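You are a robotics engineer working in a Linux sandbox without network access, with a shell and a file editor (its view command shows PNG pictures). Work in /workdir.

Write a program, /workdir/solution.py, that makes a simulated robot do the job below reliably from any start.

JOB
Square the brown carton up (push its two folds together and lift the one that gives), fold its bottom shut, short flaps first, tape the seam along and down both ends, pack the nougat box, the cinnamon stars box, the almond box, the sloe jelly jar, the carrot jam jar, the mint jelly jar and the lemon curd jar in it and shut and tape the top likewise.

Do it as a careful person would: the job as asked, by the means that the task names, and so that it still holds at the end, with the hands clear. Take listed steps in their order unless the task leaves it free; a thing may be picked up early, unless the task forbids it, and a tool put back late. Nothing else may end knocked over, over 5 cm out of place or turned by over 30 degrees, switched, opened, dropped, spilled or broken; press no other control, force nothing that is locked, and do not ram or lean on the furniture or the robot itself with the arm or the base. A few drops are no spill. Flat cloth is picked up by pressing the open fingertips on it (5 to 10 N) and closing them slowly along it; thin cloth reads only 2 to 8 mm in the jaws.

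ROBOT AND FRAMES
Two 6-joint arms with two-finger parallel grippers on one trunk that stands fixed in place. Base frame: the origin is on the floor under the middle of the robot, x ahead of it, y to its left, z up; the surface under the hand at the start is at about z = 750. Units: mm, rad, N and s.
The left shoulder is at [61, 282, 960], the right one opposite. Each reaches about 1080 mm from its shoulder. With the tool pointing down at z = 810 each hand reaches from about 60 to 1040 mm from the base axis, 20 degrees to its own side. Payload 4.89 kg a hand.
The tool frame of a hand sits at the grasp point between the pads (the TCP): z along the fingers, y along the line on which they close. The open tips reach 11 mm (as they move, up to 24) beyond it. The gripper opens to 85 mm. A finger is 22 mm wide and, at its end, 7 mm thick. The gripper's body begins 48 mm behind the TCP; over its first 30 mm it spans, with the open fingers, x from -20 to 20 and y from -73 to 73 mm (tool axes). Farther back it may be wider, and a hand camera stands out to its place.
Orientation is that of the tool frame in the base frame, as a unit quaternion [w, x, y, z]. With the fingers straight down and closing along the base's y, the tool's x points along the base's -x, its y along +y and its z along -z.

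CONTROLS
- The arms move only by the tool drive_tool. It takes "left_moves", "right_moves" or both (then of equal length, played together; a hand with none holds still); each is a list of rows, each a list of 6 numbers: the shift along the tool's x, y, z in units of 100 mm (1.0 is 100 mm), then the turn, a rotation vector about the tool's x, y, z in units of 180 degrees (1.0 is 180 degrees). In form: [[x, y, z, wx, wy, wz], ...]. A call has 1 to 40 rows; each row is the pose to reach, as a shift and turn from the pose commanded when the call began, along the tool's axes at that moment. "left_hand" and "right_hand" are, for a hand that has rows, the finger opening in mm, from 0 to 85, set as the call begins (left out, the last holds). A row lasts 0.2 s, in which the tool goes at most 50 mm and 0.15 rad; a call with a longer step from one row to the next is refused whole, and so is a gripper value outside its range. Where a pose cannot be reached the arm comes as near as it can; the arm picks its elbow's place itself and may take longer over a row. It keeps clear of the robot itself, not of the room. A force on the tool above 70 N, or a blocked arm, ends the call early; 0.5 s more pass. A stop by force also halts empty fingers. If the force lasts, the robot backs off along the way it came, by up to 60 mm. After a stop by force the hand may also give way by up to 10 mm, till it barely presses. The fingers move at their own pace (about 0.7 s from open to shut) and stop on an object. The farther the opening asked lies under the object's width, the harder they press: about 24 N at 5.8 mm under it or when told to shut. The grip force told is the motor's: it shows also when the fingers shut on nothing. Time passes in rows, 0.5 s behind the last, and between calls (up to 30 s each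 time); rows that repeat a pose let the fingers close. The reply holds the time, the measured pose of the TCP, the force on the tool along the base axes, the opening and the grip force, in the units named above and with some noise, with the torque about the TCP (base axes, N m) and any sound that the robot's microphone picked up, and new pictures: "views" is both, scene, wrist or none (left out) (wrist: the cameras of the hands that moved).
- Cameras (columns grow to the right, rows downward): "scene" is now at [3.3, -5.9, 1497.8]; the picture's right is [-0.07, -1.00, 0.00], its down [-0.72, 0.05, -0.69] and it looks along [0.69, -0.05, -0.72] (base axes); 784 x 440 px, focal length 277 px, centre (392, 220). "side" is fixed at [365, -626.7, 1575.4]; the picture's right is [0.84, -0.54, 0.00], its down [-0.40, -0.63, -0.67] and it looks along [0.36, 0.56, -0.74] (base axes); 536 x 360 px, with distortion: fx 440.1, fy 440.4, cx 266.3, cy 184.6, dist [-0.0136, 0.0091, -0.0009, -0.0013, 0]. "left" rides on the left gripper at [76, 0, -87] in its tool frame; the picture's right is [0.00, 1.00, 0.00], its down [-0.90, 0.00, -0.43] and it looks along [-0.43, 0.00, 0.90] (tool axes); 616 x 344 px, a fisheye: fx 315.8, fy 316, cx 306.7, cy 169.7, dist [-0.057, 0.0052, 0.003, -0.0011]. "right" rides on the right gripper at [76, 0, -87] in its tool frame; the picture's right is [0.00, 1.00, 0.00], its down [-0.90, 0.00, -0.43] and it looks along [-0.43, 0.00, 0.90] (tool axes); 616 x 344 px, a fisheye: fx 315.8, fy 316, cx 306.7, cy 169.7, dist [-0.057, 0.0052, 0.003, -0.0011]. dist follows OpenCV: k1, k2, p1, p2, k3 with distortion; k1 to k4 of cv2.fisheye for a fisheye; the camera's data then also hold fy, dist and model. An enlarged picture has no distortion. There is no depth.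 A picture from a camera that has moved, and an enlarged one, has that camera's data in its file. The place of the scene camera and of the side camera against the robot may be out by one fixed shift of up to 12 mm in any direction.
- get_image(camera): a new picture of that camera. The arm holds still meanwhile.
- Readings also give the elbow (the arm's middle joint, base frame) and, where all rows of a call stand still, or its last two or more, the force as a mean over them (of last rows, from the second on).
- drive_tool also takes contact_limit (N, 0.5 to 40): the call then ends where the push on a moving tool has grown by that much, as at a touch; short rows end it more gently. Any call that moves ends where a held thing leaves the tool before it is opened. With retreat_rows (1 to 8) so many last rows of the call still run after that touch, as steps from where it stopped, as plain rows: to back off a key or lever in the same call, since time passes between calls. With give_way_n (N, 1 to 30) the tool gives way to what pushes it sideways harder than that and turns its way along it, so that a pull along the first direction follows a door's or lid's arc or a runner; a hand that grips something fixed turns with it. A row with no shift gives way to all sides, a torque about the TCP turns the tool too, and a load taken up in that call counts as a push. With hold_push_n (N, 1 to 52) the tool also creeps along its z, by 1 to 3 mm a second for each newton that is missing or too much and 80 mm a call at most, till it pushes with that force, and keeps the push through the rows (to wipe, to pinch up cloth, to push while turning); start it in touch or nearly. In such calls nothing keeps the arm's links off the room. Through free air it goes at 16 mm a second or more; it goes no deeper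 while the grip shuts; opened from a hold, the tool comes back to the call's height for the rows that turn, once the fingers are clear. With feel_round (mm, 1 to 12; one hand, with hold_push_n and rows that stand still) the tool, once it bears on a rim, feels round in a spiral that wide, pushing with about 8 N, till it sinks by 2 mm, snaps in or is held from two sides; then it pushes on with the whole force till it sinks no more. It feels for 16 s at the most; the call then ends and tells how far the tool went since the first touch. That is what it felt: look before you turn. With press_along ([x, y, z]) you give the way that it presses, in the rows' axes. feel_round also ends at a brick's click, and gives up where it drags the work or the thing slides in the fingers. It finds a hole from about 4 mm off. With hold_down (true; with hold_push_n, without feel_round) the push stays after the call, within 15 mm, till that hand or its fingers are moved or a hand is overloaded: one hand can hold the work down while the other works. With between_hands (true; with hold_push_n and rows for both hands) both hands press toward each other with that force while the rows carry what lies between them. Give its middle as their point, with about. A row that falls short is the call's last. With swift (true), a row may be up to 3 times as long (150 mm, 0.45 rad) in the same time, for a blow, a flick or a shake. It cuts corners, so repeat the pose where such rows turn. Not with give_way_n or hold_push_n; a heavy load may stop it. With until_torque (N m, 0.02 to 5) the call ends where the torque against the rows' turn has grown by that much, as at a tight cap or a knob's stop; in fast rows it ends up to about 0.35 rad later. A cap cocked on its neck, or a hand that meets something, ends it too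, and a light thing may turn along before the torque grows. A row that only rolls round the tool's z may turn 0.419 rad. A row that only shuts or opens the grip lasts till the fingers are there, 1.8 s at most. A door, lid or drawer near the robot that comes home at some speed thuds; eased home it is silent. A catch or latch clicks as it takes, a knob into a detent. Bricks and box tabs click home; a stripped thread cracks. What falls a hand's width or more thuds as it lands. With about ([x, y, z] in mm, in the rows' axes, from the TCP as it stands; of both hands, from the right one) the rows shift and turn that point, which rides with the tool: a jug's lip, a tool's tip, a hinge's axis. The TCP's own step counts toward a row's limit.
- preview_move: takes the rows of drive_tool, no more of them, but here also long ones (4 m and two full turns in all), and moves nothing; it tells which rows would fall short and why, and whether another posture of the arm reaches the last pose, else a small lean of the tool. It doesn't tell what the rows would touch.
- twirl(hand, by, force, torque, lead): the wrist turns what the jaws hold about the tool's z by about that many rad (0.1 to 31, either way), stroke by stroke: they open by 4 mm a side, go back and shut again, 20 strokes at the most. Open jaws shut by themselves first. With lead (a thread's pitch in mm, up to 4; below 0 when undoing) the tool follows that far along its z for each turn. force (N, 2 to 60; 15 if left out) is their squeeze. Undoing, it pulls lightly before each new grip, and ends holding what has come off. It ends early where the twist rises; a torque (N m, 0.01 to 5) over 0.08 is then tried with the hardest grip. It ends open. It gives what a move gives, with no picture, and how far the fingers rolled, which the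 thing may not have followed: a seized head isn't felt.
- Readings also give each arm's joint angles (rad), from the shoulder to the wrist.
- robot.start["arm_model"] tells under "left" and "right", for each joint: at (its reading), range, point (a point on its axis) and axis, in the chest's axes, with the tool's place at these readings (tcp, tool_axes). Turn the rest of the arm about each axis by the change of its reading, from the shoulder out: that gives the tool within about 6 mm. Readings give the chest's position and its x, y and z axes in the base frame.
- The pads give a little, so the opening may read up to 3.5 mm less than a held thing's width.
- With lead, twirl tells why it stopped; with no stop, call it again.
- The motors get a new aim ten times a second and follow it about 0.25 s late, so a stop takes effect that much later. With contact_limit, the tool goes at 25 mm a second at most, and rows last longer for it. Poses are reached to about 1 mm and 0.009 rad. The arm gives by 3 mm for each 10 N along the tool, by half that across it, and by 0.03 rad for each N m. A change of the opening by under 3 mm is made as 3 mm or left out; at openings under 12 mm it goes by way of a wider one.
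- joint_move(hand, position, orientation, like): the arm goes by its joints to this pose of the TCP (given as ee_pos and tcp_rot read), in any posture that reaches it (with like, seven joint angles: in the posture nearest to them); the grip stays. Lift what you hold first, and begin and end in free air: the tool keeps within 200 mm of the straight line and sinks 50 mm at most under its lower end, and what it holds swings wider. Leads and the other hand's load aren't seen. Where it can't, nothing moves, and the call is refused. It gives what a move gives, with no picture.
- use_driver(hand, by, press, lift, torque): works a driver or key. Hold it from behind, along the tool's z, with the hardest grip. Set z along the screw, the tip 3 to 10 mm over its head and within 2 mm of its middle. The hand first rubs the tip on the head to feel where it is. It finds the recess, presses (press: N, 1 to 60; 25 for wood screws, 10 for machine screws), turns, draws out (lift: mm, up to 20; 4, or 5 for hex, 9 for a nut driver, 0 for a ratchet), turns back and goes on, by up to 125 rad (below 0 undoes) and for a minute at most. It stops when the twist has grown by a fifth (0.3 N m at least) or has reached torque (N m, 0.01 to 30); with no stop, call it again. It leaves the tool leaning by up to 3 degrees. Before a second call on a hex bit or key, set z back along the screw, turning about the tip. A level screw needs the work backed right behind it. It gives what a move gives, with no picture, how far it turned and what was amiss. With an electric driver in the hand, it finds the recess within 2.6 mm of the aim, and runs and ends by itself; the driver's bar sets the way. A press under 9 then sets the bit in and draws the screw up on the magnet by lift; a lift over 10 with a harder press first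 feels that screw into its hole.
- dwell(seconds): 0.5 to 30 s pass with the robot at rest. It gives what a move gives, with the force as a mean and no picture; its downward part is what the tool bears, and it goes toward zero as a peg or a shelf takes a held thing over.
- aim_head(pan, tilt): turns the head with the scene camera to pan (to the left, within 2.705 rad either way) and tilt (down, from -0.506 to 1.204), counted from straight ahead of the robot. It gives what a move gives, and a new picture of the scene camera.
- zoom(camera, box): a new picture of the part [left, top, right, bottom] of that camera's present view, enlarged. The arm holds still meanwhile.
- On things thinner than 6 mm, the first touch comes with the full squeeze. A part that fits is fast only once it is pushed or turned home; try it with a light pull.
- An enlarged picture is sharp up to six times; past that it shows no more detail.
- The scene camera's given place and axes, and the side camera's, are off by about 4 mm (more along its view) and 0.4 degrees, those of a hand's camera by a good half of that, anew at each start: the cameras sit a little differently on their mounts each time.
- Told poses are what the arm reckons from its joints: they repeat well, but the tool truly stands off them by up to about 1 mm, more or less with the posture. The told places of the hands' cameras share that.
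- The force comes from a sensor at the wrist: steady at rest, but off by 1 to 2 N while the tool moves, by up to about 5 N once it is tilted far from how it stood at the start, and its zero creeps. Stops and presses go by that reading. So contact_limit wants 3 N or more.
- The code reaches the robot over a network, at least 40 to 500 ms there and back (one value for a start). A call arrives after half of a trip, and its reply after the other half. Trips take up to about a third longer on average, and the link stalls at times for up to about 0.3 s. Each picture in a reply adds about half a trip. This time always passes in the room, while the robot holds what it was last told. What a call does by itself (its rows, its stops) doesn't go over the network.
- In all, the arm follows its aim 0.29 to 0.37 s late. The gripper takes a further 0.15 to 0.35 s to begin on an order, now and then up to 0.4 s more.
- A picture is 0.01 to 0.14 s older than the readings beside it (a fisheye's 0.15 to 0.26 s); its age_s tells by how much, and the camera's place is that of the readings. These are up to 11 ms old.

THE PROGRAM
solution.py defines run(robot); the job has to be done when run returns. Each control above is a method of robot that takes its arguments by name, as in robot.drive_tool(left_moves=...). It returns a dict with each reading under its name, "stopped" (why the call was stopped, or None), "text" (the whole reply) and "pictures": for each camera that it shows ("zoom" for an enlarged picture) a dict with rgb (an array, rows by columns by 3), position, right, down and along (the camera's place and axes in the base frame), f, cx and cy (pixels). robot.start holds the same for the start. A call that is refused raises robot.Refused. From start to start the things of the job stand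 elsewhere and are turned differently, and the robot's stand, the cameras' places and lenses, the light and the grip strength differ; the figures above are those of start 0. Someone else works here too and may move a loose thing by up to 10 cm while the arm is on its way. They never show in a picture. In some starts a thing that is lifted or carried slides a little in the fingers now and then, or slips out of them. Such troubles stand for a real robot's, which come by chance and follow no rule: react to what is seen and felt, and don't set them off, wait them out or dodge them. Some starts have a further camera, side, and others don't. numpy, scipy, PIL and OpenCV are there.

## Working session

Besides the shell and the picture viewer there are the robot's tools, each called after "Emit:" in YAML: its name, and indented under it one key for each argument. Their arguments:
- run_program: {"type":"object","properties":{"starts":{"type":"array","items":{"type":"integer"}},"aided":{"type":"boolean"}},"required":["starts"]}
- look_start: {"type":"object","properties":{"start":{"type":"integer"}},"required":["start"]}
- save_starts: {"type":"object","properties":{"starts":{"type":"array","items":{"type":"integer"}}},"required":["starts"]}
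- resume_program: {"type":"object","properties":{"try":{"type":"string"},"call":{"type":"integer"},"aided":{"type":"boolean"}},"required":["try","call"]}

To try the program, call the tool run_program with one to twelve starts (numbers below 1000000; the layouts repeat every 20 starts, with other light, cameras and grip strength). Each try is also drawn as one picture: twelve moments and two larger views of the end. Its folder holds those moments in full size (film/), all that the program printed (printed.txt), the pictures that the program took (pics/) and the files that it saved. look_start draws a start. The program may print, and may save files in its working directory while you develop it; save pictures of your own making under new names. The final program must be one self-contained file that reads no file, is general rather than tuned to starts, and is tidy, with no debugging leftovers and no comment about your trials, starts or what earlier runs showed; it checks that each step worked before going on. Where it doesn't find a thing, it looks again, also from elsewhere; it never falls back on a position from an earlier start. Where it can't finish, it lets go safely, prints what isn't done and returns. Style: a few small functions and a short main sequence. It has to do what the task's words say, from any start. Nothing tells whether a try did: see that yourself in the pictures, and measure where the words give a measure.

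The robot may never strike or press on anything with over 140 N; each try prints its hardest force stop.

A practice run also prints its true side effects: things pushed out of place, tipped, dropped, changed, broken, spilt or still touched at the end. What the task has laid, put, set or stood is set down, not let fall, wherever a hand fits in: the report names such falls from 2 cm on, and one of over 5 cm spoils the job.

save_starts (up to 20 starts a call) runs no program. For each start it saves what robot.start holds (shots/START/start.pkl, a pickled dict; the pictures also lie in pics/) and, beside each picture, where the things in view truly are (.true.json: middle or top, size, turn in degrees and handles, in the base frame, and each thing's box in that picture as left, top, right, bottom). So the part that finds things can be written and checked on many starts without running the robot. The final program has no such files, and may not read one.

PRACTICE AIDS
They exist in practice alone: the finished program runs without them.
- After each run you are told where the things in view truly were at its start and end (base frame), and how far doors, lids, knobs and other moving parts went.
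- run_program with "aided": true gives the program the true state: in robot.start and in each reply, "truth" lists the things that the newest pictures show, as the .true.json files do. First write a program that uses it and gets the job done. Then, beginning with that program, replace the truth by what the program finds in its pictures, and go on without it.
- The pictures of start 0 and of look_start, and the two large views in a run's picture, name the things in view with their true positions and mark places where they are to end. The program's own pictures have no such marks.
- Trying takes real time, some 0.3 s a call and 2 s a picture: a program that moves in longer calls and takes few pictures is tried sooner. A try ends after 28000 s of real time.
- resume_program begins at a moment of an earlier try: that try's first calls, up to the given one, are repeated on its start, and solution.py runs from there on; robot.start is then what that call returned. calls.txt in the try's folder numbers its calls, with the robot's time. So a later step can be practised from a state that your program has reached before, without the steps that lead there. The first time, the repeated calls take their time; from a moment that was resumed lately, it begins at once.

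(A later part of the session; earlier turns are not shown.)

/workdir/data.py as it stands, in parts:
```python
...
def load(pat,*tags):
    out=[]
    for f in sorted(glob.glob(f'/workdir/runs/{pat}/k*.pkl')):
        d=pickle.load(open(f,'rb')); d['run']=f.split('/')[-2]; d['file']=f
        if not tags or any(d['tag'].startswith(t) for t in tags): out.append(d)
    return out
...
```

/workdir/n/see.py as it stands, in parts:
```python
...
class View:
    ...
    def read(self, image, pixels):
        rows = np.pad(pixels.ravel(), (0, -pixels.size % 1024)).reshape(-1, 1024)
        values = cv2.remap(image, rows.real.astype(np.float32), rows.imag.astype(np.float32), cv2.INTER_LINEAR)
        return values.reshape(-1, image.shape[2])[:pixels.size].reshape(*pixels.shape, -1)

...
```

```bash
cd /workdir; cut -c1-200 runs/035_start45/log.txt
```

```text
== set the cameras #0 t0 w0
  #1 t3 L9 [539.6 360.3 1130.6] F[0.7 -0.1 -0.4] w85.2 g0.1 R9 [540.0 -319.6 1129.5] F[-0.4 1.1 0.7] w85.2 g0.1 
   carton True lying (0, 0, 0, 0) [551.8 15.9 -0.3 2.0] err [-3.2 1.4 -0.3 0.0] q32 | 
   top tape g scene q52 [591.9 -241.2 815.0] err [-4.0 1.7 y-0.5]
   top nougat scene q36 [514.6 -403.9 822.0] err [-7.4 4.1 y1.4]
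   top cinnam scene q40 [629.6 -399.3 822.0] err [-6.4 3.7 y-2.0]
   top almond scene q49 [713.2 -377.5 822.0] err [-5.8 2.5 y0.0]
   top sloe j scene q46 [509.5 287.2 826.0] err [-0.5 -0.8 carro]
   top carrot scene q43 [708.6 149.5 826.0] err [-2.4 -0.5 lemon]
   top mint j scene q40 [687.1 286.8 826.0] err [1.1 -0.2 sloe ]
   top lemon  scene q38 [601.7 262.6 826.0] err [1.7 -0.4 mint ]
  #4 t10 L6 [510.0 287.5 935.8] F[-0.1 0.7 0.2] w65.3 g0.1 R6 [592.7 -240.8 924.9] F[-0.3 0.8 1.2] w65.3 g0.1 
   top carrot wrist q54 [511.2 291.1 826.6] err [1.2 3.1 carro]
   top tape g wrist q59 [594.0 -244.5 811.7] err [-1.9 -1.6 y0.8]
  #9 t17 L22 [509.6 287.0 936.1] F[-0.4 0.2 0.4] w65.3 g0.1 R22 [590.9 -241.6 925.4] F[0.0 0.8 1.4] w65.3 g0.0 
   top carrot wrist q55 [508.6 281.8 829.3] err [-1.4 -6.2 carro]
   top tape g wrist q55 [596.1 -241.4 811.5] err [0.2 1.5 y-0.0]
  #14 t25 L21 [539.7 359.8 1129.6] F[-0.2 0.4 -0.1] w65.3 g0.1 R21 [540.0 -320.2 1129.7] F[0.5 1.9 2.1] w65.3 g0.0 
   top carrot scene q45 [509.4 287.4 826.0] err [-0.6 -0.6 carro]
   top tape g scene q52 [591.8 -241.2 815.0] err [-4.1 1.7 y-0.5]
   offsets left [-4.7 -1.3 2.0] right [-1.6 -1.0 -3.4] 0.7 -4.1 1.6 yaw 0.28
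== find the things #15 t25 w135
   carton True lying (0, 0, 0, 0) [557.1 14.2 -0.1 2.1] err [2.1 -0.4 -0.1 0.1] q31 | 
   top tape g scene q52 [595.0 -243.0 815.0] err [-0.8 -0.1 y-0.2]
   top nougat scene q36 [517.6 -407.0 822.0] err [-4.4 1.0 y3.1]
   top cinnam scene q40 [633.3 -400.9 822.0] err [-2.7 2.1 y-1.3]
   top almond scene q47 [717.3 -379.1 822.0] err [-1.7 0.9 y-0.4]
   top sloe j scene q45 [510.0 286.1 826.0] err [0.0 -1.9 carro]
   top carrot scene q42 [688.3 287.1 826.0] err [2.3 0.1 sloe ]
   top mint j scene q40 [602.8 262.4 826.0] err [2.8 -0.6 mint ]
   top lemon  scene q42 [710.0 149.0 826.0] err [-1.0 -1.0 lemon]
== gun #17 t25 w146
  #18 t32 R9 [566.4 -254.0 945.0] F[0.1 0.8 1.7] w44.4 g0.0 
   top tape g wrist q66 [595.0 -243.1 815.0] err [-0.9 -0.2 y0.3]
  #21 t37 R10 [506.1 -275.0 791.7] F[0.0 -0.6 1.2] w44.4 g0.0 
  #22 t38 R3 [505.9 -275.1 791.8] F[-1.3 -1.4 4.9] w21.9 g35.1 
  #23 t40 R5 [505.1 -315.1 971.2] F[0.6 0.1 -3.9] w21.9 g34.5 
   #23 ~ red tape gun [558.0, -254.0, 791.0] -> [557.0, -295.0, 970.0] yaw 3.0 tilt 0
  #25 t44 R16 [505.9 -314.5 971.7] F[0.4 0.3 -4.2] w21.9 g35.0 
  #27 t47 R7 [506.0 -274.5 791.7] F[-0.2 -0.1 -2.8] w21.9 g34.7 
   #27 ~ red tape gun [557.0, -295.0, 970.0] -> [559.0, -254.0, 791.0] yaw 3.0 tilt 0
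  #28 t48 R3 [505.9 -274.5 791.7] F[0.2 -0.1 1.2] w44.4 g0.0 
  #29 t50 R4 [465.4 -274.6 961.8] F[0.9 0.7 0.5] w44.4 g0.1 
== pick nougat box #30 t50 w288
  #31 t52 R7 [495.2 -412.0 931.4] F[0.6 0.5 1.8] w77.5 g0.1 
   top nougat wrist q65 [521.6 -408.7 822.0] err [-0.4 -0.7 y-0.2]
  #34 t55 R5 [521.5 -408.7 824.0] F[0.1 0.4 0.9] w77.5 g0.0 
  #35 t57 R3 [521.4 -408.8 824.1] F[0.1 0.2 1.2] w61.2 g1.8 
  #38 t63 R18 [556.7 61.0 922.5] F[1.1 1.4 0.6] w61.2 g1.5 
   #38 ~ nougat box [522.0, -408.0, 792.0] -> [557.0, 62.0, 890.0] yaw 0.0 tilt 0
  #41 t68 R17 [521.3 -408.4 844.0] F[0.2 -1.0 1.1] w61.2 g1.4 
   #41 ~ nougat box [557.0, 62.0, 890.0] -> [522.0, -408.0, 812.0] yaw -81.0 tilt 0
  #45 t71 R1 [522.1 -408.8 823.3] F[1.5 -0.3 3.0] w61.2 g2.2 
   #45 ~ nougat box [522.0, -408.0, 812.0] -> [523.0, -409.0, 792.0] yaw -81.0 tilt 0
  #46 t73 R3 [522.0 -408.9 821.9] F[0.4 0.4 1.3] w74.0 g0.0 
  #47 t74 R5 [521.2 -408.6 1013.7] F[0.7 0.6 0.4] w74.0 g0.1 
== pick cinnamon stars box #47 t74 w425
  #48 t76 R6 [667.3 -398.6 929.0] F[-0.1 1.0 1.4] w77.2 g0.0 
   top cinnam wrist q75 [635.9 -404.0 822.0] err [-0.1 -1.0 y0.1]
  #51 t79 R5 [636.0 -404.2 823.7] F[-0.2 0.3 0.9] w77.2 g0.1 
  #52 t81 R3 [636.0 -404.2 824.1] F[0.3 0.5 1.7] w60.0 g5.1 
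  #55 t87 R19 [556.8 -31.1 922.3] F[-0.4 0.1 0.3] w60.0 g5.1 
   #55 ~ cinnamon stars box [636.0, -403.0, 792.0] -> [557.0, -31.0, 890.0] yaw 180.0 tilt 0
  #58 t92 R18 [635.9 -404.7 843.8] F[0.8 0.3 1.0] w60.0 g4.9 
   #58 ~ cinnamon stars box [557.0, -31.0, 890.0] -> [636.0, -405.0, 812.0] yaw 94.0 tilt 0
  #62 t96 R1 [635.9 -403.9 823.7] F[0.1 0.7 2.4] w60.0 g5.1 ["stopped in row 1 (right hand): the force on the tool changed by as much as was asked; the commanded pose now lies on the row's line, as fa
   #62 ~ cinnamon stars box [636.0, -405.0, 812.0] -> [636.0, -404.0, 792.0] yaw 94.0 tilt 0
  #63 t98 R3 [635.9 -403.9 823.7] F[0.1 0.7 1.7] w74.8 g0.0 
  #64 t99 R5 [635.6 -403.9 1014.0] F[0.3 0.5 0.9] w74.8 g0.1 
== pick almond box #64 t99 w559
  #65 t101 R5 [718.0 -378.9 934.2] F[-0.1 0.5 0.6] w77.5 g0.0 
   top almond wrist q59 [719.0 -381.1 822.0] err [-0.0 -1.1 y-0.3]
  #68 t104 R5 [718.8 -381.0 823.9] F[0.1 0.4 0.7] w77.5 g0.0 
  #69 t106 R3 [718.8 -381.1 824.2] F[0.4 0.2 1.5] w60.0 g4.0 
  #72 t112 R19 [557.4 15.0 921.5] F[0.6 0.4 0.6] w60.0 g4.0 
   #72 ~ almond box [719.0, -380.0, 792.0] -> [557.0, 15.0, 889.0] yaw 180.0 tilt 0
  #75 t117 R18 [718.9 -381.4 843.8] F[0.4 0.8 1.1] w60.0 g3.7 
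   #75 ~ almond box [557.0, 15.0, 889.0] -> [719.0, -381.0, 812.0] yaw -90.0 tilt 0
  #79 t120 R1 [718.5 -381.2 824.0] F[-1.5 0.3 5.0] w60.4 g4.7 
   #79 ~ almond box [719.0, -381.0, 812.0] -> [718.0, -381.0, 792.0] yaw -90.0 tilt 0
  #80 t122 R3 [718.5 -381.2 824.0] F[0.4 0.1 1.7] w74.0 g0.1 
  #81 t124 R5 [706.7 -381.4 1014.0] F[0.3 0.6 0.6] w74.0 g0.0 
== pick sloe jelly jar #81 t124 w688
  #82 t127 R9 [539.4 -320.6 1130.4] F[0.3 0.9 1.0] w74.0 g0.0 
  #83 t130 L15 [645.2 262.7 927.0] F[-2.4 0.7 0.3] w65.3 g0.1 
   top sloe j wrist q38 [685.2 285.9 826.0] err [-0.8 -1.1 sloe ]
  #86 t133 L5 [685.8 285.5 828.0] F[-1.7 0.3 -0.1] w65.3 g0.0 
  #87 t135 L3 [685.8 285.5 828.0] F[-1.9 0.2 0.0] w50.0 g7.6 
  #90 t140 L14 [621.0 43.0 926.9] F[-2.0 0.5 -1.6] w50.0 g8.0 
   #90 ~ sloe jelly jar [686.0, 287.0, 794.0] -> [622.0, 44.0, 893.0] yaw 46.0 tilt 0
  #93 t144 L13 [685.8 285.8 847.1] F[-2.3 0.3 -1.4] w50.0 g7.7 
   #93 ~ sloe jelly jar [622.0, 44.0, 893.0] -> [687.0, 287.0, 813.0] yaw 40.0 tilt 0
  #97 t148 L1 [685.6 285.5 828.1] F[-1.5 1.8 2.7] w50.0 g7.8 
   #97 ~ sloe jelly jar [687.0, 287.0, 813.0] -> [686.0, 286.0, 794.0] yaw 40.0 tilt 0
  #98 t150 L3 [685.6 285.4 828.1] F[-2.5 0.5 -0.1] w62.4 g0.1 
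  #99 t152 L5 [685.4 286.1 1017.7] F[-2.4 1.0 -0.9] w62.4 g0.0 
== pick carrot jam jar #99 t152 w838
  #100 t154 L10 [552.2 310.5 926.4] F[1.8 -1.2 1.1] w65.6 g0.1 
   top carrot wrist q59 [510.4 288.0 826.0] err [0.4 0.0 carro]
  #103 t158 L5 [510.1 287.5 828.5] F[1.7 -1.1 1.5] w65.6 g0.1 
  #104 t160 L3 [510.2 287.6 828.5] F[2.0 -1.1 1.6] w48.8 g13.8 
  #107 t164 L15 [492.0 -15.0 927.4] F[1.6 -1.0 -0.4] w48.8 g13.5 
   #107 ~ carrot jam jar [510.0, 288.0, 794.0] -> [492.0, -15.0, 891.0] yaw -144.0 tilt 1
  #110 t169 L14 [510.9 287.8 847.0] F[1.9 -1.0 -0.3] w48.8 g13.5 
   #110 ~ carrot jam jar [492.0, -15.0, 891.0] -> [511.0, 288.0, 810.0] yaw -150.0 tilt 1
  #114 t172 L1 [510.9 287.6 831.3] F[1.5 -1.1 -0.3] w48.8 g13.9 ["stopped in row 1 (left hand): the force on the tool changed by as much as was asked; the commanded pose now lies on the row's line, as
   #114 ~ carrot jam jar [511.0, 288.0, 810.0] -> [511.0, 288.0, 795.0] yaw -150.0 tilt 0
  #115 t174 L3 [511.1 287.7 831.2] F[1.5 -1.1 1.4] w62.4 g0.1 
  #116 t176 L5 [510.1 288.9 1018.4] F[1.6 -0.6 1.0] w62.4 g0.1 
== pick mint jelly jar #116 t176 w966
  #117 t178 L10 [560.7 238.7 926.7] F[-2.1 0.5 0.0] w65.3 g0.0 
   top mint j wrist q47 [601.8 262.7 826.0] err [1.8 -0.3 mint ]
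  #120 t182 L5 [601.1 262.5 828.0] F[-2.2 0.2 0.3] w65.3 g0.1 
  #121 t184 L3 [601.1 262.3 828.4] F[-2.4 0.3 0.1] w49.6 g34.5 
  #124 t188 L13 [622.1 42.4 925.7] F[-2.0 0.6 -1.5] w49.6 g34.6 
   #124 ~ mint jelly jar [600.0, 263.0, 794.0] -> [622.0, 42.0, 892.0] yaw 155.0 tilt 0
  #127 t192 L12 [602.7 262.8 847.8] F[-1.6 0.4 -1.3] w49.6 g33.8 
   #127 ~ mint jelly jar [622.0, 42.0, 892.0] -> [602.0, 263.0, 814.0] yaw 149.0 tilt 0
  #131 t196 L1 [602.0 262.3 828.0] F[-1.6 -0.2 0.0] w49.6 g34.3 ["stopped in row 1 (left hand): the force on the tool changed by as much as was asked; the commanded pose now lies on the row's line, as
   #131 ~ mint jelly jar [602.0, 263.0, 814.0] -> [601.0, 262.0, 794.0] yaw 149.0 tilt 0
  #132 t197 L3 [602.0 262.2 828.0] F[-2.3 0.7 0.1] w61.5 g0.0 
  #133 t199 L5 [601.1 263.3 1018.3] F[-1.9 0.6 -0.9] w61.5 g0.0 
== pick lemon curd jar #133 t199 w1096
  #134 t204 L22 [733.6 191.0 927.4] F[1.7 -1.0 1.6] w64.8 g0.2 
   top lemon  wrist q52 [710.4 149.0 826.0] err [-0.6 -1.0 lemon]
  #137 t207 L5 [710.3 148.1 827.8] F[1.3 -1.0 1.6] w64.8 g0.1 
  #138 t209 L3 [710.2 148.3 827.9] F[1.8 -1.1 2.0] w49.1 g33.9 
  #141 t215 L19 [621.7 -14.0 927.2] F[-0.6 -0.1 -0.1] w48.8 g32.9 
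   #141 ~ lemon curd jar [711.0, 150.0, 794.0] -> [621.0, -13.0, 892.0] yaw -89.0 tilt 1
  #144 t221 L18 [711.1 148.6 847.5] F[1.3 -1.2 0.3] w48.8 g32.2 
   #144 ~ lemon curd jar [621.0, -13.0, 892.0] -> [712.0, 150.0, 812.0] yaw -173.0 tilt 1
  #148 t224 L1 [710.2 148.7 829.9] F[1.7 -1.9 3.4] w48.8 g32.7 ["stopped in row 1 (left hand): the force on the tool changed by as much as was asked; the commanded pose now lies on the row's line, as 
   #148 ~ lemon curd jar [712.0, 150.0, 812.0] -> [711.0, 150.0, 794.0] yaw -173.0 tilt 1
  #149 t226 L3 [710.2 148.6 829.8] F[1.9 -1.0 1.8] w62.1 g0.1 
  #150 t227 L5 [707.1 149.1 1018.3] F[1.4 -1.5 1.4] w62.1 g0.1 
== park #150 t227 w1250
  #151 t230 L9 [539.9 361.2 1129.2] F[-0.5 0.6 0.1] w62.1 g0.0 
The carton is packed and taped.
END w1261
```

```bash
cd /workdir; sed -n '/== pick nougat/,$p' runs/035_start43/log.txt | cut -c1-220; echo ------; sed -n '/== pick almond/,$p' runs/035_start47/log.txt | cut -c1-320
```

```text
== pick nougat box #30 t62 w340
  #31 t67 R10 [540.0 -375.5 931.1] F[-0.3 -0.6 -0.1] w77.7 g0.0 
   top nougat wrist q57 [553.8 -359.5 822.0] err [-0.2 -1.5 y0.5]
  #34 t71 R5 [553.9 -359.4 824.2] F[-1.5 -1.4 0.5] w77.7 g0.0 
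  #35 t73 R3 [553.8 -359.4 824.6] F[-1.4 -1.5 0.9] w61.1 g1.2 
  #38 t80 R18 [555.5 110.9 922.0] F[-0.5 -1.2 -0.3] w61.1 g1.4 
   #38 ~ nougat box [554.0, -358.0, 792.0] -> [555.0, 112.0, 889.0] yaw 179.0 tilt 0
  #41 t86 R17 [553.7 -359.3 844.0] F[-1.3 -1.7 -0.1] w61.1 g1.0 
   #41 ~ nougat box [555.0, 112.0, 889.0] -> [554.0, -358.0, 811.0] yaw 146.0 tilt 0
  #45 t91 R1 [554.4 -359.6 822.8] F[-0.5 -1.8 1.6] w61.1 g1.8 
   #45 ~ nougat box [554.0, -358.0, 811.0] -> [554.0, -358.0, 792.0] yaw 147.0 tilt 0
  #46 t93 R3 [554.4 -359.6 822.2] F[-0.7 -1.6 0.7] w73.9 g0.1 
  #47 t95 R5 [553.8 -359.3 1014.0] F[-0.3 0.1 0.1] w73.9 g0.0 
== pick cinnamon stars box #47 t95 w511
  #48 t98 R10 [685.4 -328.9 928.6] F[-2.4 0.1 0.1] w77.3 g0.0 
   top cinnam wrist q74 [652.3 -330.8 822.0] err [-0.7 -0.8 y-0.3]
  #51 t102 R5 [652.4 -330.6 823.9] F[-1.9 0.8 -0.2] w77.3 g0.0 
  #52 t105 R3 [652.4 -330.6 824.4] F[-2.0 0.3 0.6] w68.9 g1.2 ['stopped in row 3 (right hand): the held thing left the tool; the commanded pose is now the measured one']
  #53 t106 R1 [652.4 -330.6 824.4] F[-2.0 0.2 0.1] w59.6 g0.5 
Trouble: the fingers missed the cinnamon stars box
  #54 t108 L3 [540.5 359.9 1130.1] F[0.2 -0.1 -0.2] w75.2 g0.0 R3 [652.4 -330.6 824.4] F[-1.7 0.4 0.5] w69.5 g0.0 
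  #55 t109 L1 [540.8 359.8 1159.6] F[-0.4 0.2 -0.2] w75.2 g0.0 R1 [661.6 -331.0 852.0] F[-2.2 0.1 0.0] w69.5 g0.1 
  #56 t113 L12 [541.0 359.9 1129.8] F[0.2 -0.2 -0.4] w75.2 g0.0 R12 [540.6 -319.8 1129.4] F[-0.5 -0.7 0.2] w69.5 g0.1 
  #57 t116 R10 [629.5 -330.6 931.5] F[0.0 -1.3 0.7] w77.7 g0.1 
   top cinnam wrist q60 [652.3 -330.3 822.0] err [-0.7 0.7 y-0.5]
  #60 t120 R5 [651.9 -330.4 823.7] F[-0.8 -2.0 0.5] w77.7 g0.2 
   #60 ~ cinnamon stars box [653.0, -330.0, 792.0] -> [580.0, -304.0, 792.0] yaw -68.0 tilt 0
  #61 t122 R3 [651.9 -330.4 823.8] F[-0.8 -1.9 0.3] w59.6 g0.1 
Trouble: the fingers missed the cinnamon stars box
  #62 t124 L3 [540.6 360.1 1130.1] F[-0.3 0.1 -0.3] w85.3 g0.0 R3 [651.9 -330.4 823.8] F[-0.8 -2.0 0.3] w69.5 g0.0 
  #63 t126 L1 [539.9 360.2 1160.4] F[-0.3 -0.5 -0.1] w85.3 g0.0 R1 [645.1 -329.8 853.0] F[-0.9 -0.9 -0.5] w69.5 g0.0 
  #64 t129 L12 [540.3 359.9 1129.7] F[-0.1 -0.1 0.2] w85.3 g0.1 R12 [539.7 -320.1 1130.1] F[-0.5 -0.6 -0.3] w69.5 g0.1 
  #65 t132 R10 [629.3 -329.6 931.3] F[-0.5 -0.4 0.2] w77.7 g0.1 
   top cinnam wrist q25 [637.6 -352.3 822.0] err [57.6 -48.3 y-22.0]
  #68 t136 R5 [637.6 -353.4 824.4] F[-0.4 -0.4 0.7] w77.7 g0.1 
  #69 t138 R3 [637.6 -353.3 824.3] F[-0.9 -0.7 0.6] w59.6 g0.1 
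Trouble: the fingers missed the cinnamon stars box
  #70 t140 L3 [540.2 360.0 1129.9] F[-0.4 0.2 -0.5] w85.3 g0.0 R3 [637.6 -353.3 824.3] F[-0.8 -0.7 0.8] w69.5 g0.0 
  #71 t142 L1 [541.0 360.1 1160.1] F[0.1 -0.3 -0.6] w85.3 g0.0 R1 [630.9 -352.4 852.8] F[-0.5 -1.0 -0.5] w69.5 g0.0 
  #72 t145 L12 [540.6 360.0 1130.2] F[-0.1 0.6 -0.2] w85.3 g0.0 R12 [539.9 -320.1 1129.7] F[-1.5 -0.1 -0.5] w69.5 g0.1 
Not done: pick cinnamon stars box; pick almond box; pick sloe jelly jar; pick carrot jam jar; pick mint jelly jar; pick lemon curd jar; park
END w712
------
== pick almond box #64 t130 w687
  #65 t132 R6 [539.7 -319.6 1129.5] F[-1.4 0.4 1.0] w74.3 g0.0 
  #66 t136 L15 [848.7 19.8 981.5] F[-0.7 -0.5 0.0] w77.3 g0.1 ['left hand out of reach, approached as far as the arm can: row 12 (row 12: joint 3 at its end (1 is at the shoulder); short by 26.0 mm and 0.0 rad)']
Trouble: a pose was out of reach
  #67 t137 L3 [848.8 19.9 981.5] F[-0.5 -0.3 -0.3] w85.1 g0.1 R3 [540.4 -320.1 1129.3] F[-1.2 -0.4 0.2] w84.4 g0.1 
  #68 t138 L1 [847.7 21.2 991.2] F[-0.2 -0.5 0.0] w85.1 g0.0 R1 [540.2 -319.9 1160.2] F[-1.1 -0.3 0.5] w84.4 g0.0 ['left hand out of reach, approached as far as the arm can: row 1 (row 1: joint 3 at its end (1 is at the shoulder); short by 21.0 mm and 0.0 rad)']
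  #69 t140 R2 [540.0 -320.0 1129.6] F[-0.8 -0.9 1.2] w84.4 g0.0 
  #70 t142 L8 [849.4 20.9 981.2] F[-0.4 0.1 -0.4] w77.3 g0.1 ['left hand out of reach, approached as far as the arm can: row 5 (row 5: joint 3 at its end (1 is at the shoulder); short by 25.0 mm and 0.0 rad)']
Trouble: a pose was out of reach
  #71 t144 L3 [849.2 21.0 981.7] F[-0.7 0.0 0.0] w85.1 g0.1 R3 [540.1 -320.0 1129.9] F[-0.9 -0.3 0.4] w84.4 g0.0 
  #72 t145 L1 [847.3 21.2 990.5] F[-0.3 -0.4 -0.3] w85.1 g0.0 R1 [540.3 -320.1 1159.9] F[-0.9 0.5 1.1] w84.4 g0.0 ['left hand out of reach, approached as far as the arm can: row 1 (row 1: joint 3 at its end (1 is at the shoulder); short by 21.0 mm and 0.0 rad)']
  #73 t146 R2 [539.9 -319.9 1129.4] F[-0.9 -0.2 1.0] w84.4 g0.1 
  #74 t148 L8 [849.5 21.4 982.4] F[-0.6 0.0 0.0] w77.3 g0.0 ['left hand out of reach, approached as far as the arm can: row 5 (row 5: joint 3 at its end (1 is at the shoulder); short by 25.0 mm and 0.0 rad)']
Trouble: a pose was out of reach
  #75 t150 L3 [849.6 21.4 982.0] F[-0.2 -0.1 -0.2] w85.1 g0.2 R3 [540.1 -319.9 1129.7] F[-0.9 0.0 0.9] w84.4 g0.1 
  #76 t151 L1 [847.8 22.6 990.9] F[-0.3 -0.1 -0.1] w85.1 g0.0 R1 [540.7 -320.1 1159.5] F[-0.8 -0.5 0.3] w84.4 g0.1 ['left hand out of reach, approached as far as the arm can: row 1 (row 1: joint 3 at its end (1 is at the shoulder); short by 21.0 mm and 0.0 rad)']
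Not done: pick almond box; pick sloe jelly jar; pick carrot jam jar; pick mint jelly jar; pick lemon curd jar; park
END w766
```

```bash
cd /workdir; python3 - <<'E'
import re,glob
for f in sorted(glob.glob('runs/035_*/log.txt')):
    L=open(f).read().split('\n'); out=[]; cur=None
    for i,l in enumerate(L):
        if l.startswith('== '): cur=l.split('#')[0][3:].strip().replace('pick ','')[:6]; seen=False
        m=re.match(r'  #\d+ t\d+ ([LR])3 \[.*?\] F\[.*?\] w([\d.]+) g([\d.]+) ?(.*)',l)
        if m and not seen and ' R3' not in m[4] and cur not in ('set th','park','find t'):
            out.append(f'{cur}:{m[1]}{m[2]}/{m[3]}'); seen=True
    print(f[9:16],' '.join(out))
E
head -30 runs/035_start47/log.txt | cut -c1-200; python3 - <<'E'
import pickle
for s in (43,45,47):
    k=pickle.load(open(f'/workdir/runs/035_start{s}/k003.pkl','rb'))
    for n,t in k['known'].items():
        if n.endswith('box') or 'sloe' in n: print(s,n,t)
E
```

```text
start40 gun:R22.1/44.0 nougat:R61.1/2.4 cinnam:R60.5/6.0 almond:R60.2/5.3 sloe j:L49.6/12.5 carrot:L49.3/21.3 mint j:L48.6/43.8 lemon :L48.3/43.6
start41 gun:R22.1/41.3 nougat:R61.2/1.8 cinnam:R61.9/1.5 almond:R60.0/5.1 sloe j:L48.7/5.0 carrot:L49.7/19.6 mint j:L49.7/40.1 lemon :L49.7/41.0
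start43 gun:R22.1/31.8 nougat:R61.1/1.2 cinnam:R68.9/1.2
start45 gun:R21.9/35.1 nougat:R61.2/1.8 cinnam:R60.0/5.1 almond:R60.0/4.0 sloe j:L50.0/7.6 carrot:L48.8/13.8 mint j:L49.6/34.5 lemon :L49.1/33.9
start46 gun:R22.1/41.4 nougat:R61.1/2.1 cinnam:R60.1/5.7 almond:R60.1/5.5 sloe j:L49.6/8.9 carrot:L48.7/16.3 mint j:L49.6/40.8 lemon :L48.7/41.6
start47 gun:R22.1/34.8 nougat:R61.2/1.5 cinnam:R60.5/4.1 almond:L85.1/0.1
start49 gun:R22.0/29.7 nougat:R61.2/1.6 cinnam:R60.4/2.7 almond:R61.2/3.0 sloe j:L49.6/11.1 carrot:L48.8/17.3 mint j:L49.2/29.6 lemon :L49.6/29.4
start50 gun:R21.8/23.6 nougat:R61.2/1.5 cinnam:R60.8/2.9 almond:R60.5/3.6 sloe j:L49.5/6.3 carrot:L48.8/9.4 mint j:L48.8/23.6 lemon :L49.5/23.7
start52 gun:R21.8/39.1 nougat:R60.5/0.1 cinnam:R63.6/0.0 almond:R60.1/5.7 sloe j:L49.5/11.1 carrot:L48.8/18.6 mint j:L49.5/38.9 lemon :L49.5/38.5
start53 gun:R22.0/35.4 nougat:R61.2/1.7 cinnam:R60.0/4.0 almond:R59.7/5.5 sloe j:L49.8/13.2 carrot:L50.2/20.8 mint j:L49.8/34.1 lemon :L49.0/34.4
start55 gun:R22.1/31.0 nougat:R61.2/1.0 cinnam:R60.5/3.1 almond:R60.0/4.4 sloe j:L49.7/9.7 carrot:R49.9/17.7 mint j:L48.8/30.1 lemon :L49.7/30.4
start57 gun:R21.9/26.7 nougat:R61.2/1.4 cinnam:R60.9/2.8 almond:R60.4/3.9 sloe j:L49.1/5.1 carrot:L49.1/13.3 mint j:L48.8/26.7 lemon :L49.6/27.0
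== set the cameras #0 t0 w0
  #1 t3 L9 [539.2 360.0 1129.6] F[-0.6 -0.3 -0.2] w85.1 g0.0 R9 [540.0 -319.8 1130.2] F[-1.0 0.8 0.3] w85.1 g0.0 
   carton True lying (0, 0, 0, 0) [600.7 7.9 0.2 -0.4] err [-4.3 -6.7 0.2 -2.4] q30 | 
   top tape g scene q49 [638.3 -246.4 815.0] err [-7.6 -3.5 y-0.4]
   top nougat scene q39 [625.4 -417.9 822.0] err [-7.6 1.1 y-2.8]
   top cinnam scene q52 [713.1 -419.1 822.0] err [-9.9 -0.1 y0.2]
   top almond scene q37 [981.6 16.1 822.0] err [434.6 409.1 y25.4]
   top sloe j scene q42 [539.4 254.9 826.0] err [-8.6 -10.1 carro]
   top carrot scene q42 [680.5 246.5 826.0] err [-10.5 -9.5 lemon]
   top mint j scene q38 [761.8 313.6 826.0] err [-12.2 -10.4 sloe ]
   top lemon  scene q37 [597.7 345.2 826.0] err [-9.3 -10.8 mint ]
  #4 t11 L6 [597.5 345.2 936.1] F[-0.7 0.0 0.4] w65.1 g0.1 R6 [638.3 -246.3 925.5] F[-1.6 -1.1 1.2] w65.1 g0.1 
   top mint j wrist q50 [606.4 357.8 829.4] err [-0.6 1.8 mint ]
   top tape g wrist q59 [644.7 -242.3 814.5] err [-1.1 0.6 y0.7]
  #9 t20 L22 [597.6 345.5 936.4] F[-0.3 0.1 -0.3] w65.1 g0.0 R22 [638.2 -246.1 924.8] F[-0.7 0.4 0.6] w65.1 g0.0 
   top mint j wrist q38 [605.9 347.1 834.9] err [-1.1 -8.9 mint ]
   top tape g wrist q56 [644.8 -242.9 814.8] err [-1.1 0.0 y-0.1]
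  #14 t29 L21 [540.5 359.3 1129.3] F[-0.2 0.0 -0.1] w65.1 g0.0 R21 [540.3 -320.4 1130.3] F[-1.0 -1.0 -0.2] w65.1 g0.1 
   top mint j scene q37 [597.7 345.0 826.0] err [-9.3 -11.0 mint ]
   top tape g scene q49 [638.3 -246.3 815.0] err [-7.6 -3.4 y-0.3]
   offsets left [-5.3 -0.3 6.1] right [0.3 -0.0 -0.3] 3.6 7.5 4.0 yaw -0.21
== find the things #15 t29 w112
   carton True lying (0, 0, 0, 0) [606.8 13.3 -0.1 0.1] err [1.8 -1.2 -0.1 -1.9] q32 | 
   top tape g scene q51 [644.6 -242.5 815.0] err [-1.3 0.4 y-0.6]
   top nougat scene q37 [630.5 -415.8 822.0] err [-2.5 3.2 y-3.6]
   top cinnam scene q54 [719.5 -416.5 822.0] err [-3.5 2.5 y-0.2]
   top almond scene q37 [990.8 20.4 822.0] err [443.8 413.4 y23.4]
   top sloe j scene q40 [689.0 253.2 826.0] err [-2.0 -2.8 lemon]
   top carrot scene q42 [546.9 262.2 826.0] err [-1.1 -2.8 carro]
   top mint j scene q39 [771.2 320.2 826.0] err [-2.8 -3.8 sloe ]
43 nougat box {'name': 'nougat box', 'centre': [554.0, -358.0, 792.0], 'size': [62.0, 34.0, 60.0], 'yaw': 146.0, 'tilt': 0, 'foot_top_z': [762.0, 822.0]}
43 cinnamon stars box {'name': 'cinnamon stars box', 'centre': [653.0, -330.0, 792.0], 'size': [62.0, 34.0, 60.0], 'yaw': -90.0, 'tilt': 0, 'foot_top_z': [762.0, 822.0]}
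43 almond box {'name': 'almond box', 'centre': [715.0, -362.0, 792.0], 'size': [62.0, 34.0, 60.0], 'yaw': 73.0, 'tilt': 0, 'foot_top_z': [762.0, 822.0]}
43 sloe jelly jar {'name': 'sloe jelly jar', 'centre': [574.0, 397.0, 794.0], 'size': [50.0, 49.0, 64.0], 'yaw': 143.0, 'tilt': 0, 'foot_top_z': [762.0, 826.0]}
45 nougat box {'name': 'nougat box', 'centre': [522.0, -408.0, 792.0], 'size': [62.0, 34.0, 60.0], 'yaw': -81.0, 'tilt': 0, 'foot_top_z': [762.0, 822.0]}
45 cinnamon stars box {'name': 'cinnamon stars box', 'centre': [636.0, -403.0, 792.0], 'size': [62.0, 34.0, 60.0], 'yaw': 94.0, 'tilt': 0, 'foot_top_z': [762.0, 822.0]}
45 almond box {'name': 'almond box', 'centre': [719.0, -380.0, 792.0], 'size': [62.0, 34.0, 60.0], 'yaw': -90.0, 'tilt': 0, 'foot_top_z': [762.0, 822.0]}
45 sloe jelly jar {'name': 'sloe jelly jar', 'centre': [686.0, 287.0, 794.0], 'size': [50.0, 49.0, 64.0], 'yaw': 40.0, 'tilt': 0, 'foot_top_z': [762.0, 826.0]}
47 nougat box {'name': 'nougat box', 'centre': [633.0, -419.0, 792.0], 'size': [62.0, 34.0, 60.0], 'yaw': -172.0, 'tilt': 0, 'foot_top_z': [762.0, 822.0]}
47 cinnamon stars box {'name': 'cinnamon stars box', 'centre': [723.0, -419.0, 792.0], 'size': [62.0, 34.0, 60.0], 'yaw': -15.0, 'tilt': 0, 'foot_top_z': [762.0, 822.0]}
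47 almond box {'name': 'almond box', 'centre': [547.0, -393.0, 792.0], 'size': [62.0, 34.0, 60.0], 'yaw': 32.0, 'tilt': 0, 'foot_top_z': [762.0, 822.0]}
47 sloe jelly jar {'name': 'sloe jelly jar', 'centre': [774.0, 324.0, 794.0], 'size': [50.0, 49.0, 64.0], 'yaw': -116.0, 'tilt': 0, 'foot_top_z': [762.0, 826.0]}
```

```bash
cd /workdir; for s in 40 49 53; do echo "#### $s"; grep -B6 -A16 "Trouble: stopped" runs/035_start$s/log.txt | cut -c1-200; done
```

```text
#### 40
== pick nougat box #30 t50 w238
  #31 t53 R12 [584.5 -356.0 931.4] F[-0.3 -0.8 0.4] w77.4 g0.0 
   top nougat wrist q55 [593.6 -337.9 822.0] err [-0.4 -2.9 y-0.4]
  #34 t56 R5 [593.9 -337.7 824.0] F[-0.5 0.3 0.8] w77.4 g0.0 
  #35 t58 R3 [593.8 -337.7 824.2] F[-0.3 0.3 0.9] w61.1 g2.4 
  #38 t61 R18 [604.7 -251.7 1014.8] F[0.8 -0.6 0.6] w60.5 g0.1 ['heard: thud', 'stopped in row 9 (right hand): the held thing left the tool; the commanded pose is now the measured one']
Trouble: stopped in row 9 (right hand): the held thing left the tool; the commanded pose is now the measured one
  #42 t64 L3 [540.1 359.7 1129.9] F[0.4 -0.7 -0.2] w75.2 g0.1 R3 [604.8 -251.7 1014.5] F[0.8 -0.6 0.3] w70.4 g0.0 
  #43 t65 L1 [540.3 359.6 1160.2] F[0.1 -0.3 -0.4] w75.2 g0.1 R1 [603.9 -258.1 1043.9] F[-0.1 0.0 0.2] w70.4 g0.0 
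  #44 t67 L4 [540.2 359.4 1130.1] F[0.4 0.1 -0.7] w75.2 g0.0 R4 [539.8 -319.2 1130.0] F[0.2 -0.3 -0.3] w70.4 g0.1 
  #45 t68 R5 [587.6 -359.6 932.3] F[0.3 -0.7 1.0] w77.4 g0.1 
   top nougat wrist q52 [594.0 -338.1 822.0] err [-0.0 -2.1 y-1.3]
  #48 t71 R5 [593.9 -338.3 823.7] F[-0.4 -0.6 0.8] w77.4 g0.1 
  #49 t73 R3 [593.9 -338.4 823.9] F[-0.3 -0.5 1.6] w61.1 g2.0 
  #52 t76 R18 [598.0 -307.9 1013.8] F[0.3 -0.8 0.8] w60.5 g0.0 ['heard: thud', 'stopped in row 7 (right hand): the held thing left the tool; the commanded pose is now the measured one']
Trouble: stopped in row 7 (right hand): the held thing left the tool; the commanded pose is now the measured one
  #56 t79 L3 [540.0 359.6 1130.3] F[0.3 -0.7 -0.3] w85.1 g0.1 R3 [597.8 -307.4 1013.9] F[-0.2 -0.6 0.8] w70.4 g0.1 
  #57 t80 L1 [540.5 359.8 1159.9] F[0.8 -0.3 -1.0] w85.1 g0.0 R1 [596.7 -313.7 1043.8] F[0.2 -0.5 -0.4] w70.4 g0.1 
  #58 t82 L4 [540.5 359.5 1130.4] F[1.5 -0.6 0.4] w85.1 g0.0 R4 [540.0 -320.2 1130.1] F[0.2 -0.6 -0.4] w70.4 g0.0 
  #59 t83 R5 [588.0 -360.0 931.7] F[-0.2 -0.4 0.9] w77.4 g0.1 
   top nougat wrist q49 [595.3 -338.6 822.0] err [-0.7 -2.6 y-0.7]
  #62 t86 R5 [595.1 -338.2 824.3] F[0.6 -0.3 0.6] w77.4 g0.0 
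  #63 t88 R3 [595.0 -338.2 824.5] F[0.3 0.1 1.4] w61.1 g1.9 
  #66 t93 R18 [652.9 110.8 921.4] F[-0.4 -0.2 0.6] w61.1 g1.9 
   #66 ~ nougat box [594.0, -335.0, 792.0] -> [652.0, 113.0, 889.0] yaw 180.0 tilt 0
  #69 t99 R17 [595.2 -338.3 844.2] F[-0.1 -1.0 0.4] w61.1 g1.4 
   #69 ~ nougat box [652.0, 113.0, 889.0] -> [595.0, -336.0, 812.0] yaw 164.0 tilt 0
  #73 t102 R1 [595.3 -338.5 823.2] F[0.5 0.0 3.1] w61.1 g2.3 
   #73 ~ nougat box [595.0, -336.0, 812.0] -> [595.0, -336.0, 792.0] yaw 163.0 tilt 0
  #74 t103 R3 [595.4 -338.1 822.0] F[0.7 -0.5 1.1] w73.9 g0.1 
  #75 t105 R5 [594.7 -338.3 1014.1] F[-0.7 -1.3 0.8] w73.9 g0.0 
== pick cinnamon stars box #75 t105 w568
#### 49
   top almond wrist q61 [749.1 -387.5 822.0] err [0.1 1.5 y0.0]
  #68 t109 R5 [750.3 -386.3 829.5] F[-0.3 4.2 11.6] w80.0 g5.9 
   #68 ~ almond box [749.0, -389.0, 792.0] -> [753.0, -359.0, 790.0] yaw 70.0 tilt 0
  #69 t112 R3 [749.9 -386.9 826.1] F[0.9 1.9 6.0] w61.2 g3.0 
   #69 ~ almond box [753.0, -359.0, 790.0] -> [745.0, -381.0, 791.0] yaw 70.0 tilt 0
  #72 t114 R17 [748.4 -388.3 872.3] F[0.0 0.6 -0.5] w59.3 g0.5 ['stopped in row 3 (right hand): the held thing left the tool; the commanded pose is now the measured one']
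Trouble: stopped in row 3 (right hand): the held thing left the tool; the commanded pose is now the measured one
  #76 t118 L3 [539.8 359.9 1129.6] F[-0.5 -0.2 0.5] w75.2 g0.2 R3 [748.4 -388.2 872.7] F[-0.2 0.7 0.4] w69.2 g0.0 
  #77 t119 L1 [539.9 360.1 1160.0] F[-0.3 -0.3 0.4] w75.2 g0.1 R1 [748.0 -388.0 902.4] F[0.3 0.3 0.1] w69.2 g0.0 
  #78 t122 L13 [540.0 360.0 1129.6] F[-0.3 -0.1 0.6] w75.2 g0.1 R13 [540.2 -319.2 1129.7] F[0.0 0.0 0.0] w69.2 g0.1 
  #79 t125 R12 [748.7 -387.3 933.9] F[0.4 0.4 0.8] w77.1 g0.0 
   top almond wrist q59 [744.6 -379.6 822.0] err [-0.4 1.4 y-0.4]
  #82 t128 R5 [744.5 -380.0 824.2] F[0.6 -0.1 0.4] w77.1 g0.0 
  #83 t130 R3 [744.7 -380.2 824.4] F[0.3 0.2 1.1] w60.0 g4.6 
  #86 t136 R17 [606.9 16.0 920.8] F[0.5 0.3 -0.1] w60.0 g4.9 
   #86 ~ almond box [745.0, -381.0, 791.0] -> [607.0, 16.0, 888.0] yaw -1.0 tilt 0
  #89 t142 R17 [744.7 -379.1 844.4] F[0.0 0.5 -0.2] w60.0 g4.3 
   #89 ~ almond box [607.0, 16.0, 888.0] -> [745.0, -380.0, 812.0] yaw 69.0 tilt 0
  #93 t145 R1 [744.9 -380.0 823.8] F[0.0 0.8 0.8] w60.0 g5.2 ["stopped in row 1 (right hand): the force on the tool changed by as much as was asked; the commanded pose now lies on the row's line, as f
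   #93 ~ almond box [745.0, -380.0, 812.0] -> [745.0, -380.0, 792.0] yaw 69.0 tilt 0
  #94 t147 R3 [744.9 -380.0 823.8] F[-0.2 0.6 0.9] w74.5 g0.0 
  #95 t149 R5 [744.6 -379.2 1014.4] F[0.6 0.6 0.1] w74.5 g0.1 
== pick sloe jelly jar #95 t149 w798
--
  #148 t230 L10 [741.7 299.2 928.1] F[0.8 -0.4 -0.3] w65.2 g0.0 
   top lemon  wrist q42 [785.3 278.5 826.0] err [0.3 1.5 lemon]
  #151 t233 L5 [786.3 278.3 827.8] F[0.2 0.8 0.3] w65.2 g0.0 
  #152 t235 L3 [786.2 278.3 827.9] F[0.4 0.7 0.4] w49.6 g29.4 
  #155 t238 L15 [760.4 278.5 1000.5] F[1.1 0.3 -0.9] w12.0 g1.9 ['stopped in row 6 (left hand): the held thing left the tool; the commanded pose is now the measured one']
   #155 ~ lemon curd jar [785.0, 277.0, 794.0] -> [846.0, 278.0, 775.0] yaw -90.0 tilt 90
Trouble: stopped in row 6 (left hand): the held thing left the tool; the commanded pose is now the measured one
  #159 t242 L3 [760.6 278.3 1000.7] F[1.2 0.4 -0.9] w10.1 g0.0 R3 [540.2 -319.6 1130.4] F[0.2 0.3 0.4] w84.4 g0.1 
  #160 t243 L1 [748.4 284.8 1027.5] F[1.1 0.3 -1.1] w10.1 g0.1 R1 [540.4 -319.5 1160.2] F[0.2 0.3 -0.6] w84.4 g0.1 
  #161 t245 L7 [540.0 360.7 1129.7] F[-0.6 -0.1 0.0] w10.1 g0.1 R7 [540.5 -319.1 1130.6] F[0.2 0.3 0.1] w84.4 g0.0 
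  #162 t247 L8 [742.7 302.4 927.7] F[0.3 0.1 0.1] w65.5 g0.1 
   top lemon  wrist q19 None
  #165 t252 L7 [541.4 359.5 1128.6] F[0.1 0.1 0.3] w65.5 g0.1 
   top lemon  scene q24 None
  #167 t255 L8 [660.6 279.7 1059.8] F[-0.3 0.4 0.5] w65.5 g0.0 R8 [660.2 -279.6 1060.2] F[0.9 0.5 0.3] w84.4 g0.0 
   top lemon  wrist q21 None
  #172 t260 L4 [499.4 280.2 1059.4] F[0.7 0.3 0.3] w65.5 g0.0 R4 [500.0 -280.2 1059.6] F[0.9 0.5 0.4] w84.4 g0.0 
  #177 t264 L5 [660.2 280.3 1059.9] F[0.5 0.4 -0.4] w65.5 g0.0 R5 [659.7 -279.7 1060.1] F[1.5 -0.1 -2.0] w84.4 g0.2 
   top lemon  wrist q15 None
   top lemon  wrist q12 None
Trouble: the lemon curd jar was not found
  #182 t270 L3 [660.7 280.4 1059.1] F[0.8 0.5 -0.5] w75.6 g0.0 R3 [659.3 -279.7 1060.3] F[1.0 0.2 -1.7] w84.4 g0.0 
  #183 t271 L1 [643.5 280.6 1084.1] F[0.9 0.6 -1.0] w75.6 g0.0 R1 [642.7 -279.6 1084.9] F[1.0 -0.3 -1.7] w84.7 g0.1 
#### 53
  #83 t142 L15 [717.0 411.3 927.2] F[-1.1 -1.6 -1.7] w65.4 g0.1 
   top sloe j wrist q59 [677.4 386.3 826.0] err [0.4 -0.7 sloe ]
  #86 t145 L5 [677.2 385.9 828.1] F[-0.9 -1.8 -1.1] w65.4 g0.0 
  #87 t147 L3 [677.1 386.0 828.3] F[-0.9 -1.4 -1.1] w49.8 g13.2 
  #90 t150 L16 [677.7 386.6 1007.9] F[-0.6 -1.8 -1.2] w46.7 g0.1 ['stopped in row 6 (left hand): the held thing left the tool; the commanded pose is now the measured one']
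   #90 ~ sloe jelly jar [677.0, 387.0, 794.0] -> [683.0, 378.0, 794.0] yaw 111.0 tilt 0
Trouble: stopped in row 6 (left hand): the held thing left the tool; the commanded pose is now the measured one
  #94 t154 L3 [677.7 386.6 1008.1] F[-0.4 -1.3 -0.9] w56.6 g0.1 R3 [539.8 -320.4 1129.6] F[0.9 0.2 0.4] w84.4 g0.0 
  #95 t155 L1 [688.7 392.6 1035.0] F[-0.7 -1.8 -1.0] w56.6 g0.3 R1 [539.9 -320.1 1159.6] F[1.1 0.6 -0.2] w84.4 g0.1 
  #96 t158 L13 [539.8 359.4 1129.5] F[-0.6 -0.5 -0.8] w56.6 g0.0 R13 [539.7 -320.2 1129.8] F[0.9 0.7 0.7] w84.4 g0.0 
  #97 t162 L15 [719.0 410.7 926.1] F[-0.2 -0.9 -0.9] w65.0 g0.0 
   top sloe j wrist q56 [682.9 378.0 826.0] err [-0.1 0.0 sloe ]
  #100 t165 L5 [683.0 378.0 827.9] F[-0.3 -1.5 -1.5] w65.0 g0.0 
  #101 t167 L3 [682.9 378.0 828.1] F[-0.3 -1.2 -1.5] w49.0 g10.2 
  #104 t173 L16 [586.2 34.8 926.2] F[-0.7 -1.7 -3.1] w49.0 g9.8 
   #104 ~ sloe jelly jar [683.0, 378.0, 794.0] -> [586.0, 35.0, 892.0] yaw 117.0 tilt 0
  #107 t178 L15 [682.8 378.5 848.2] F[-0.6 -1.6 -2.9] w49.0 g10.4 
   #107 ~ sloe jelly jar [586.0, 35.0, 892.0] -> [683.0, 379.0, 814.0] yaw 111.0 tilt 0
  #111 t181 L1 [683.1 377.6 828.0] F[0.3 -1.0 -0.8] w49.0 g9.7 ["stopped in row 1 (left hand): the force on the tool changed by as much as was asked; the commanded pose now lies on the row's line, as 
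   #111 ~ sloe jelly jar [683.0, 379.0, 814.0] -> [683.0, 378.0, 794.0] yaw 111.0 tilt 0
  #112 t183 L3 [683.1 377.6 828.0] F[-0.2 -0.8 -1.5] w61.9 g0.0 
  #113 t185 L5 [682.6 378.5 1018.1] F[-0.8 -1.7 -1.8] w61.9 g0.2 
== pick carrot jam jar #113 t185 w1014
```

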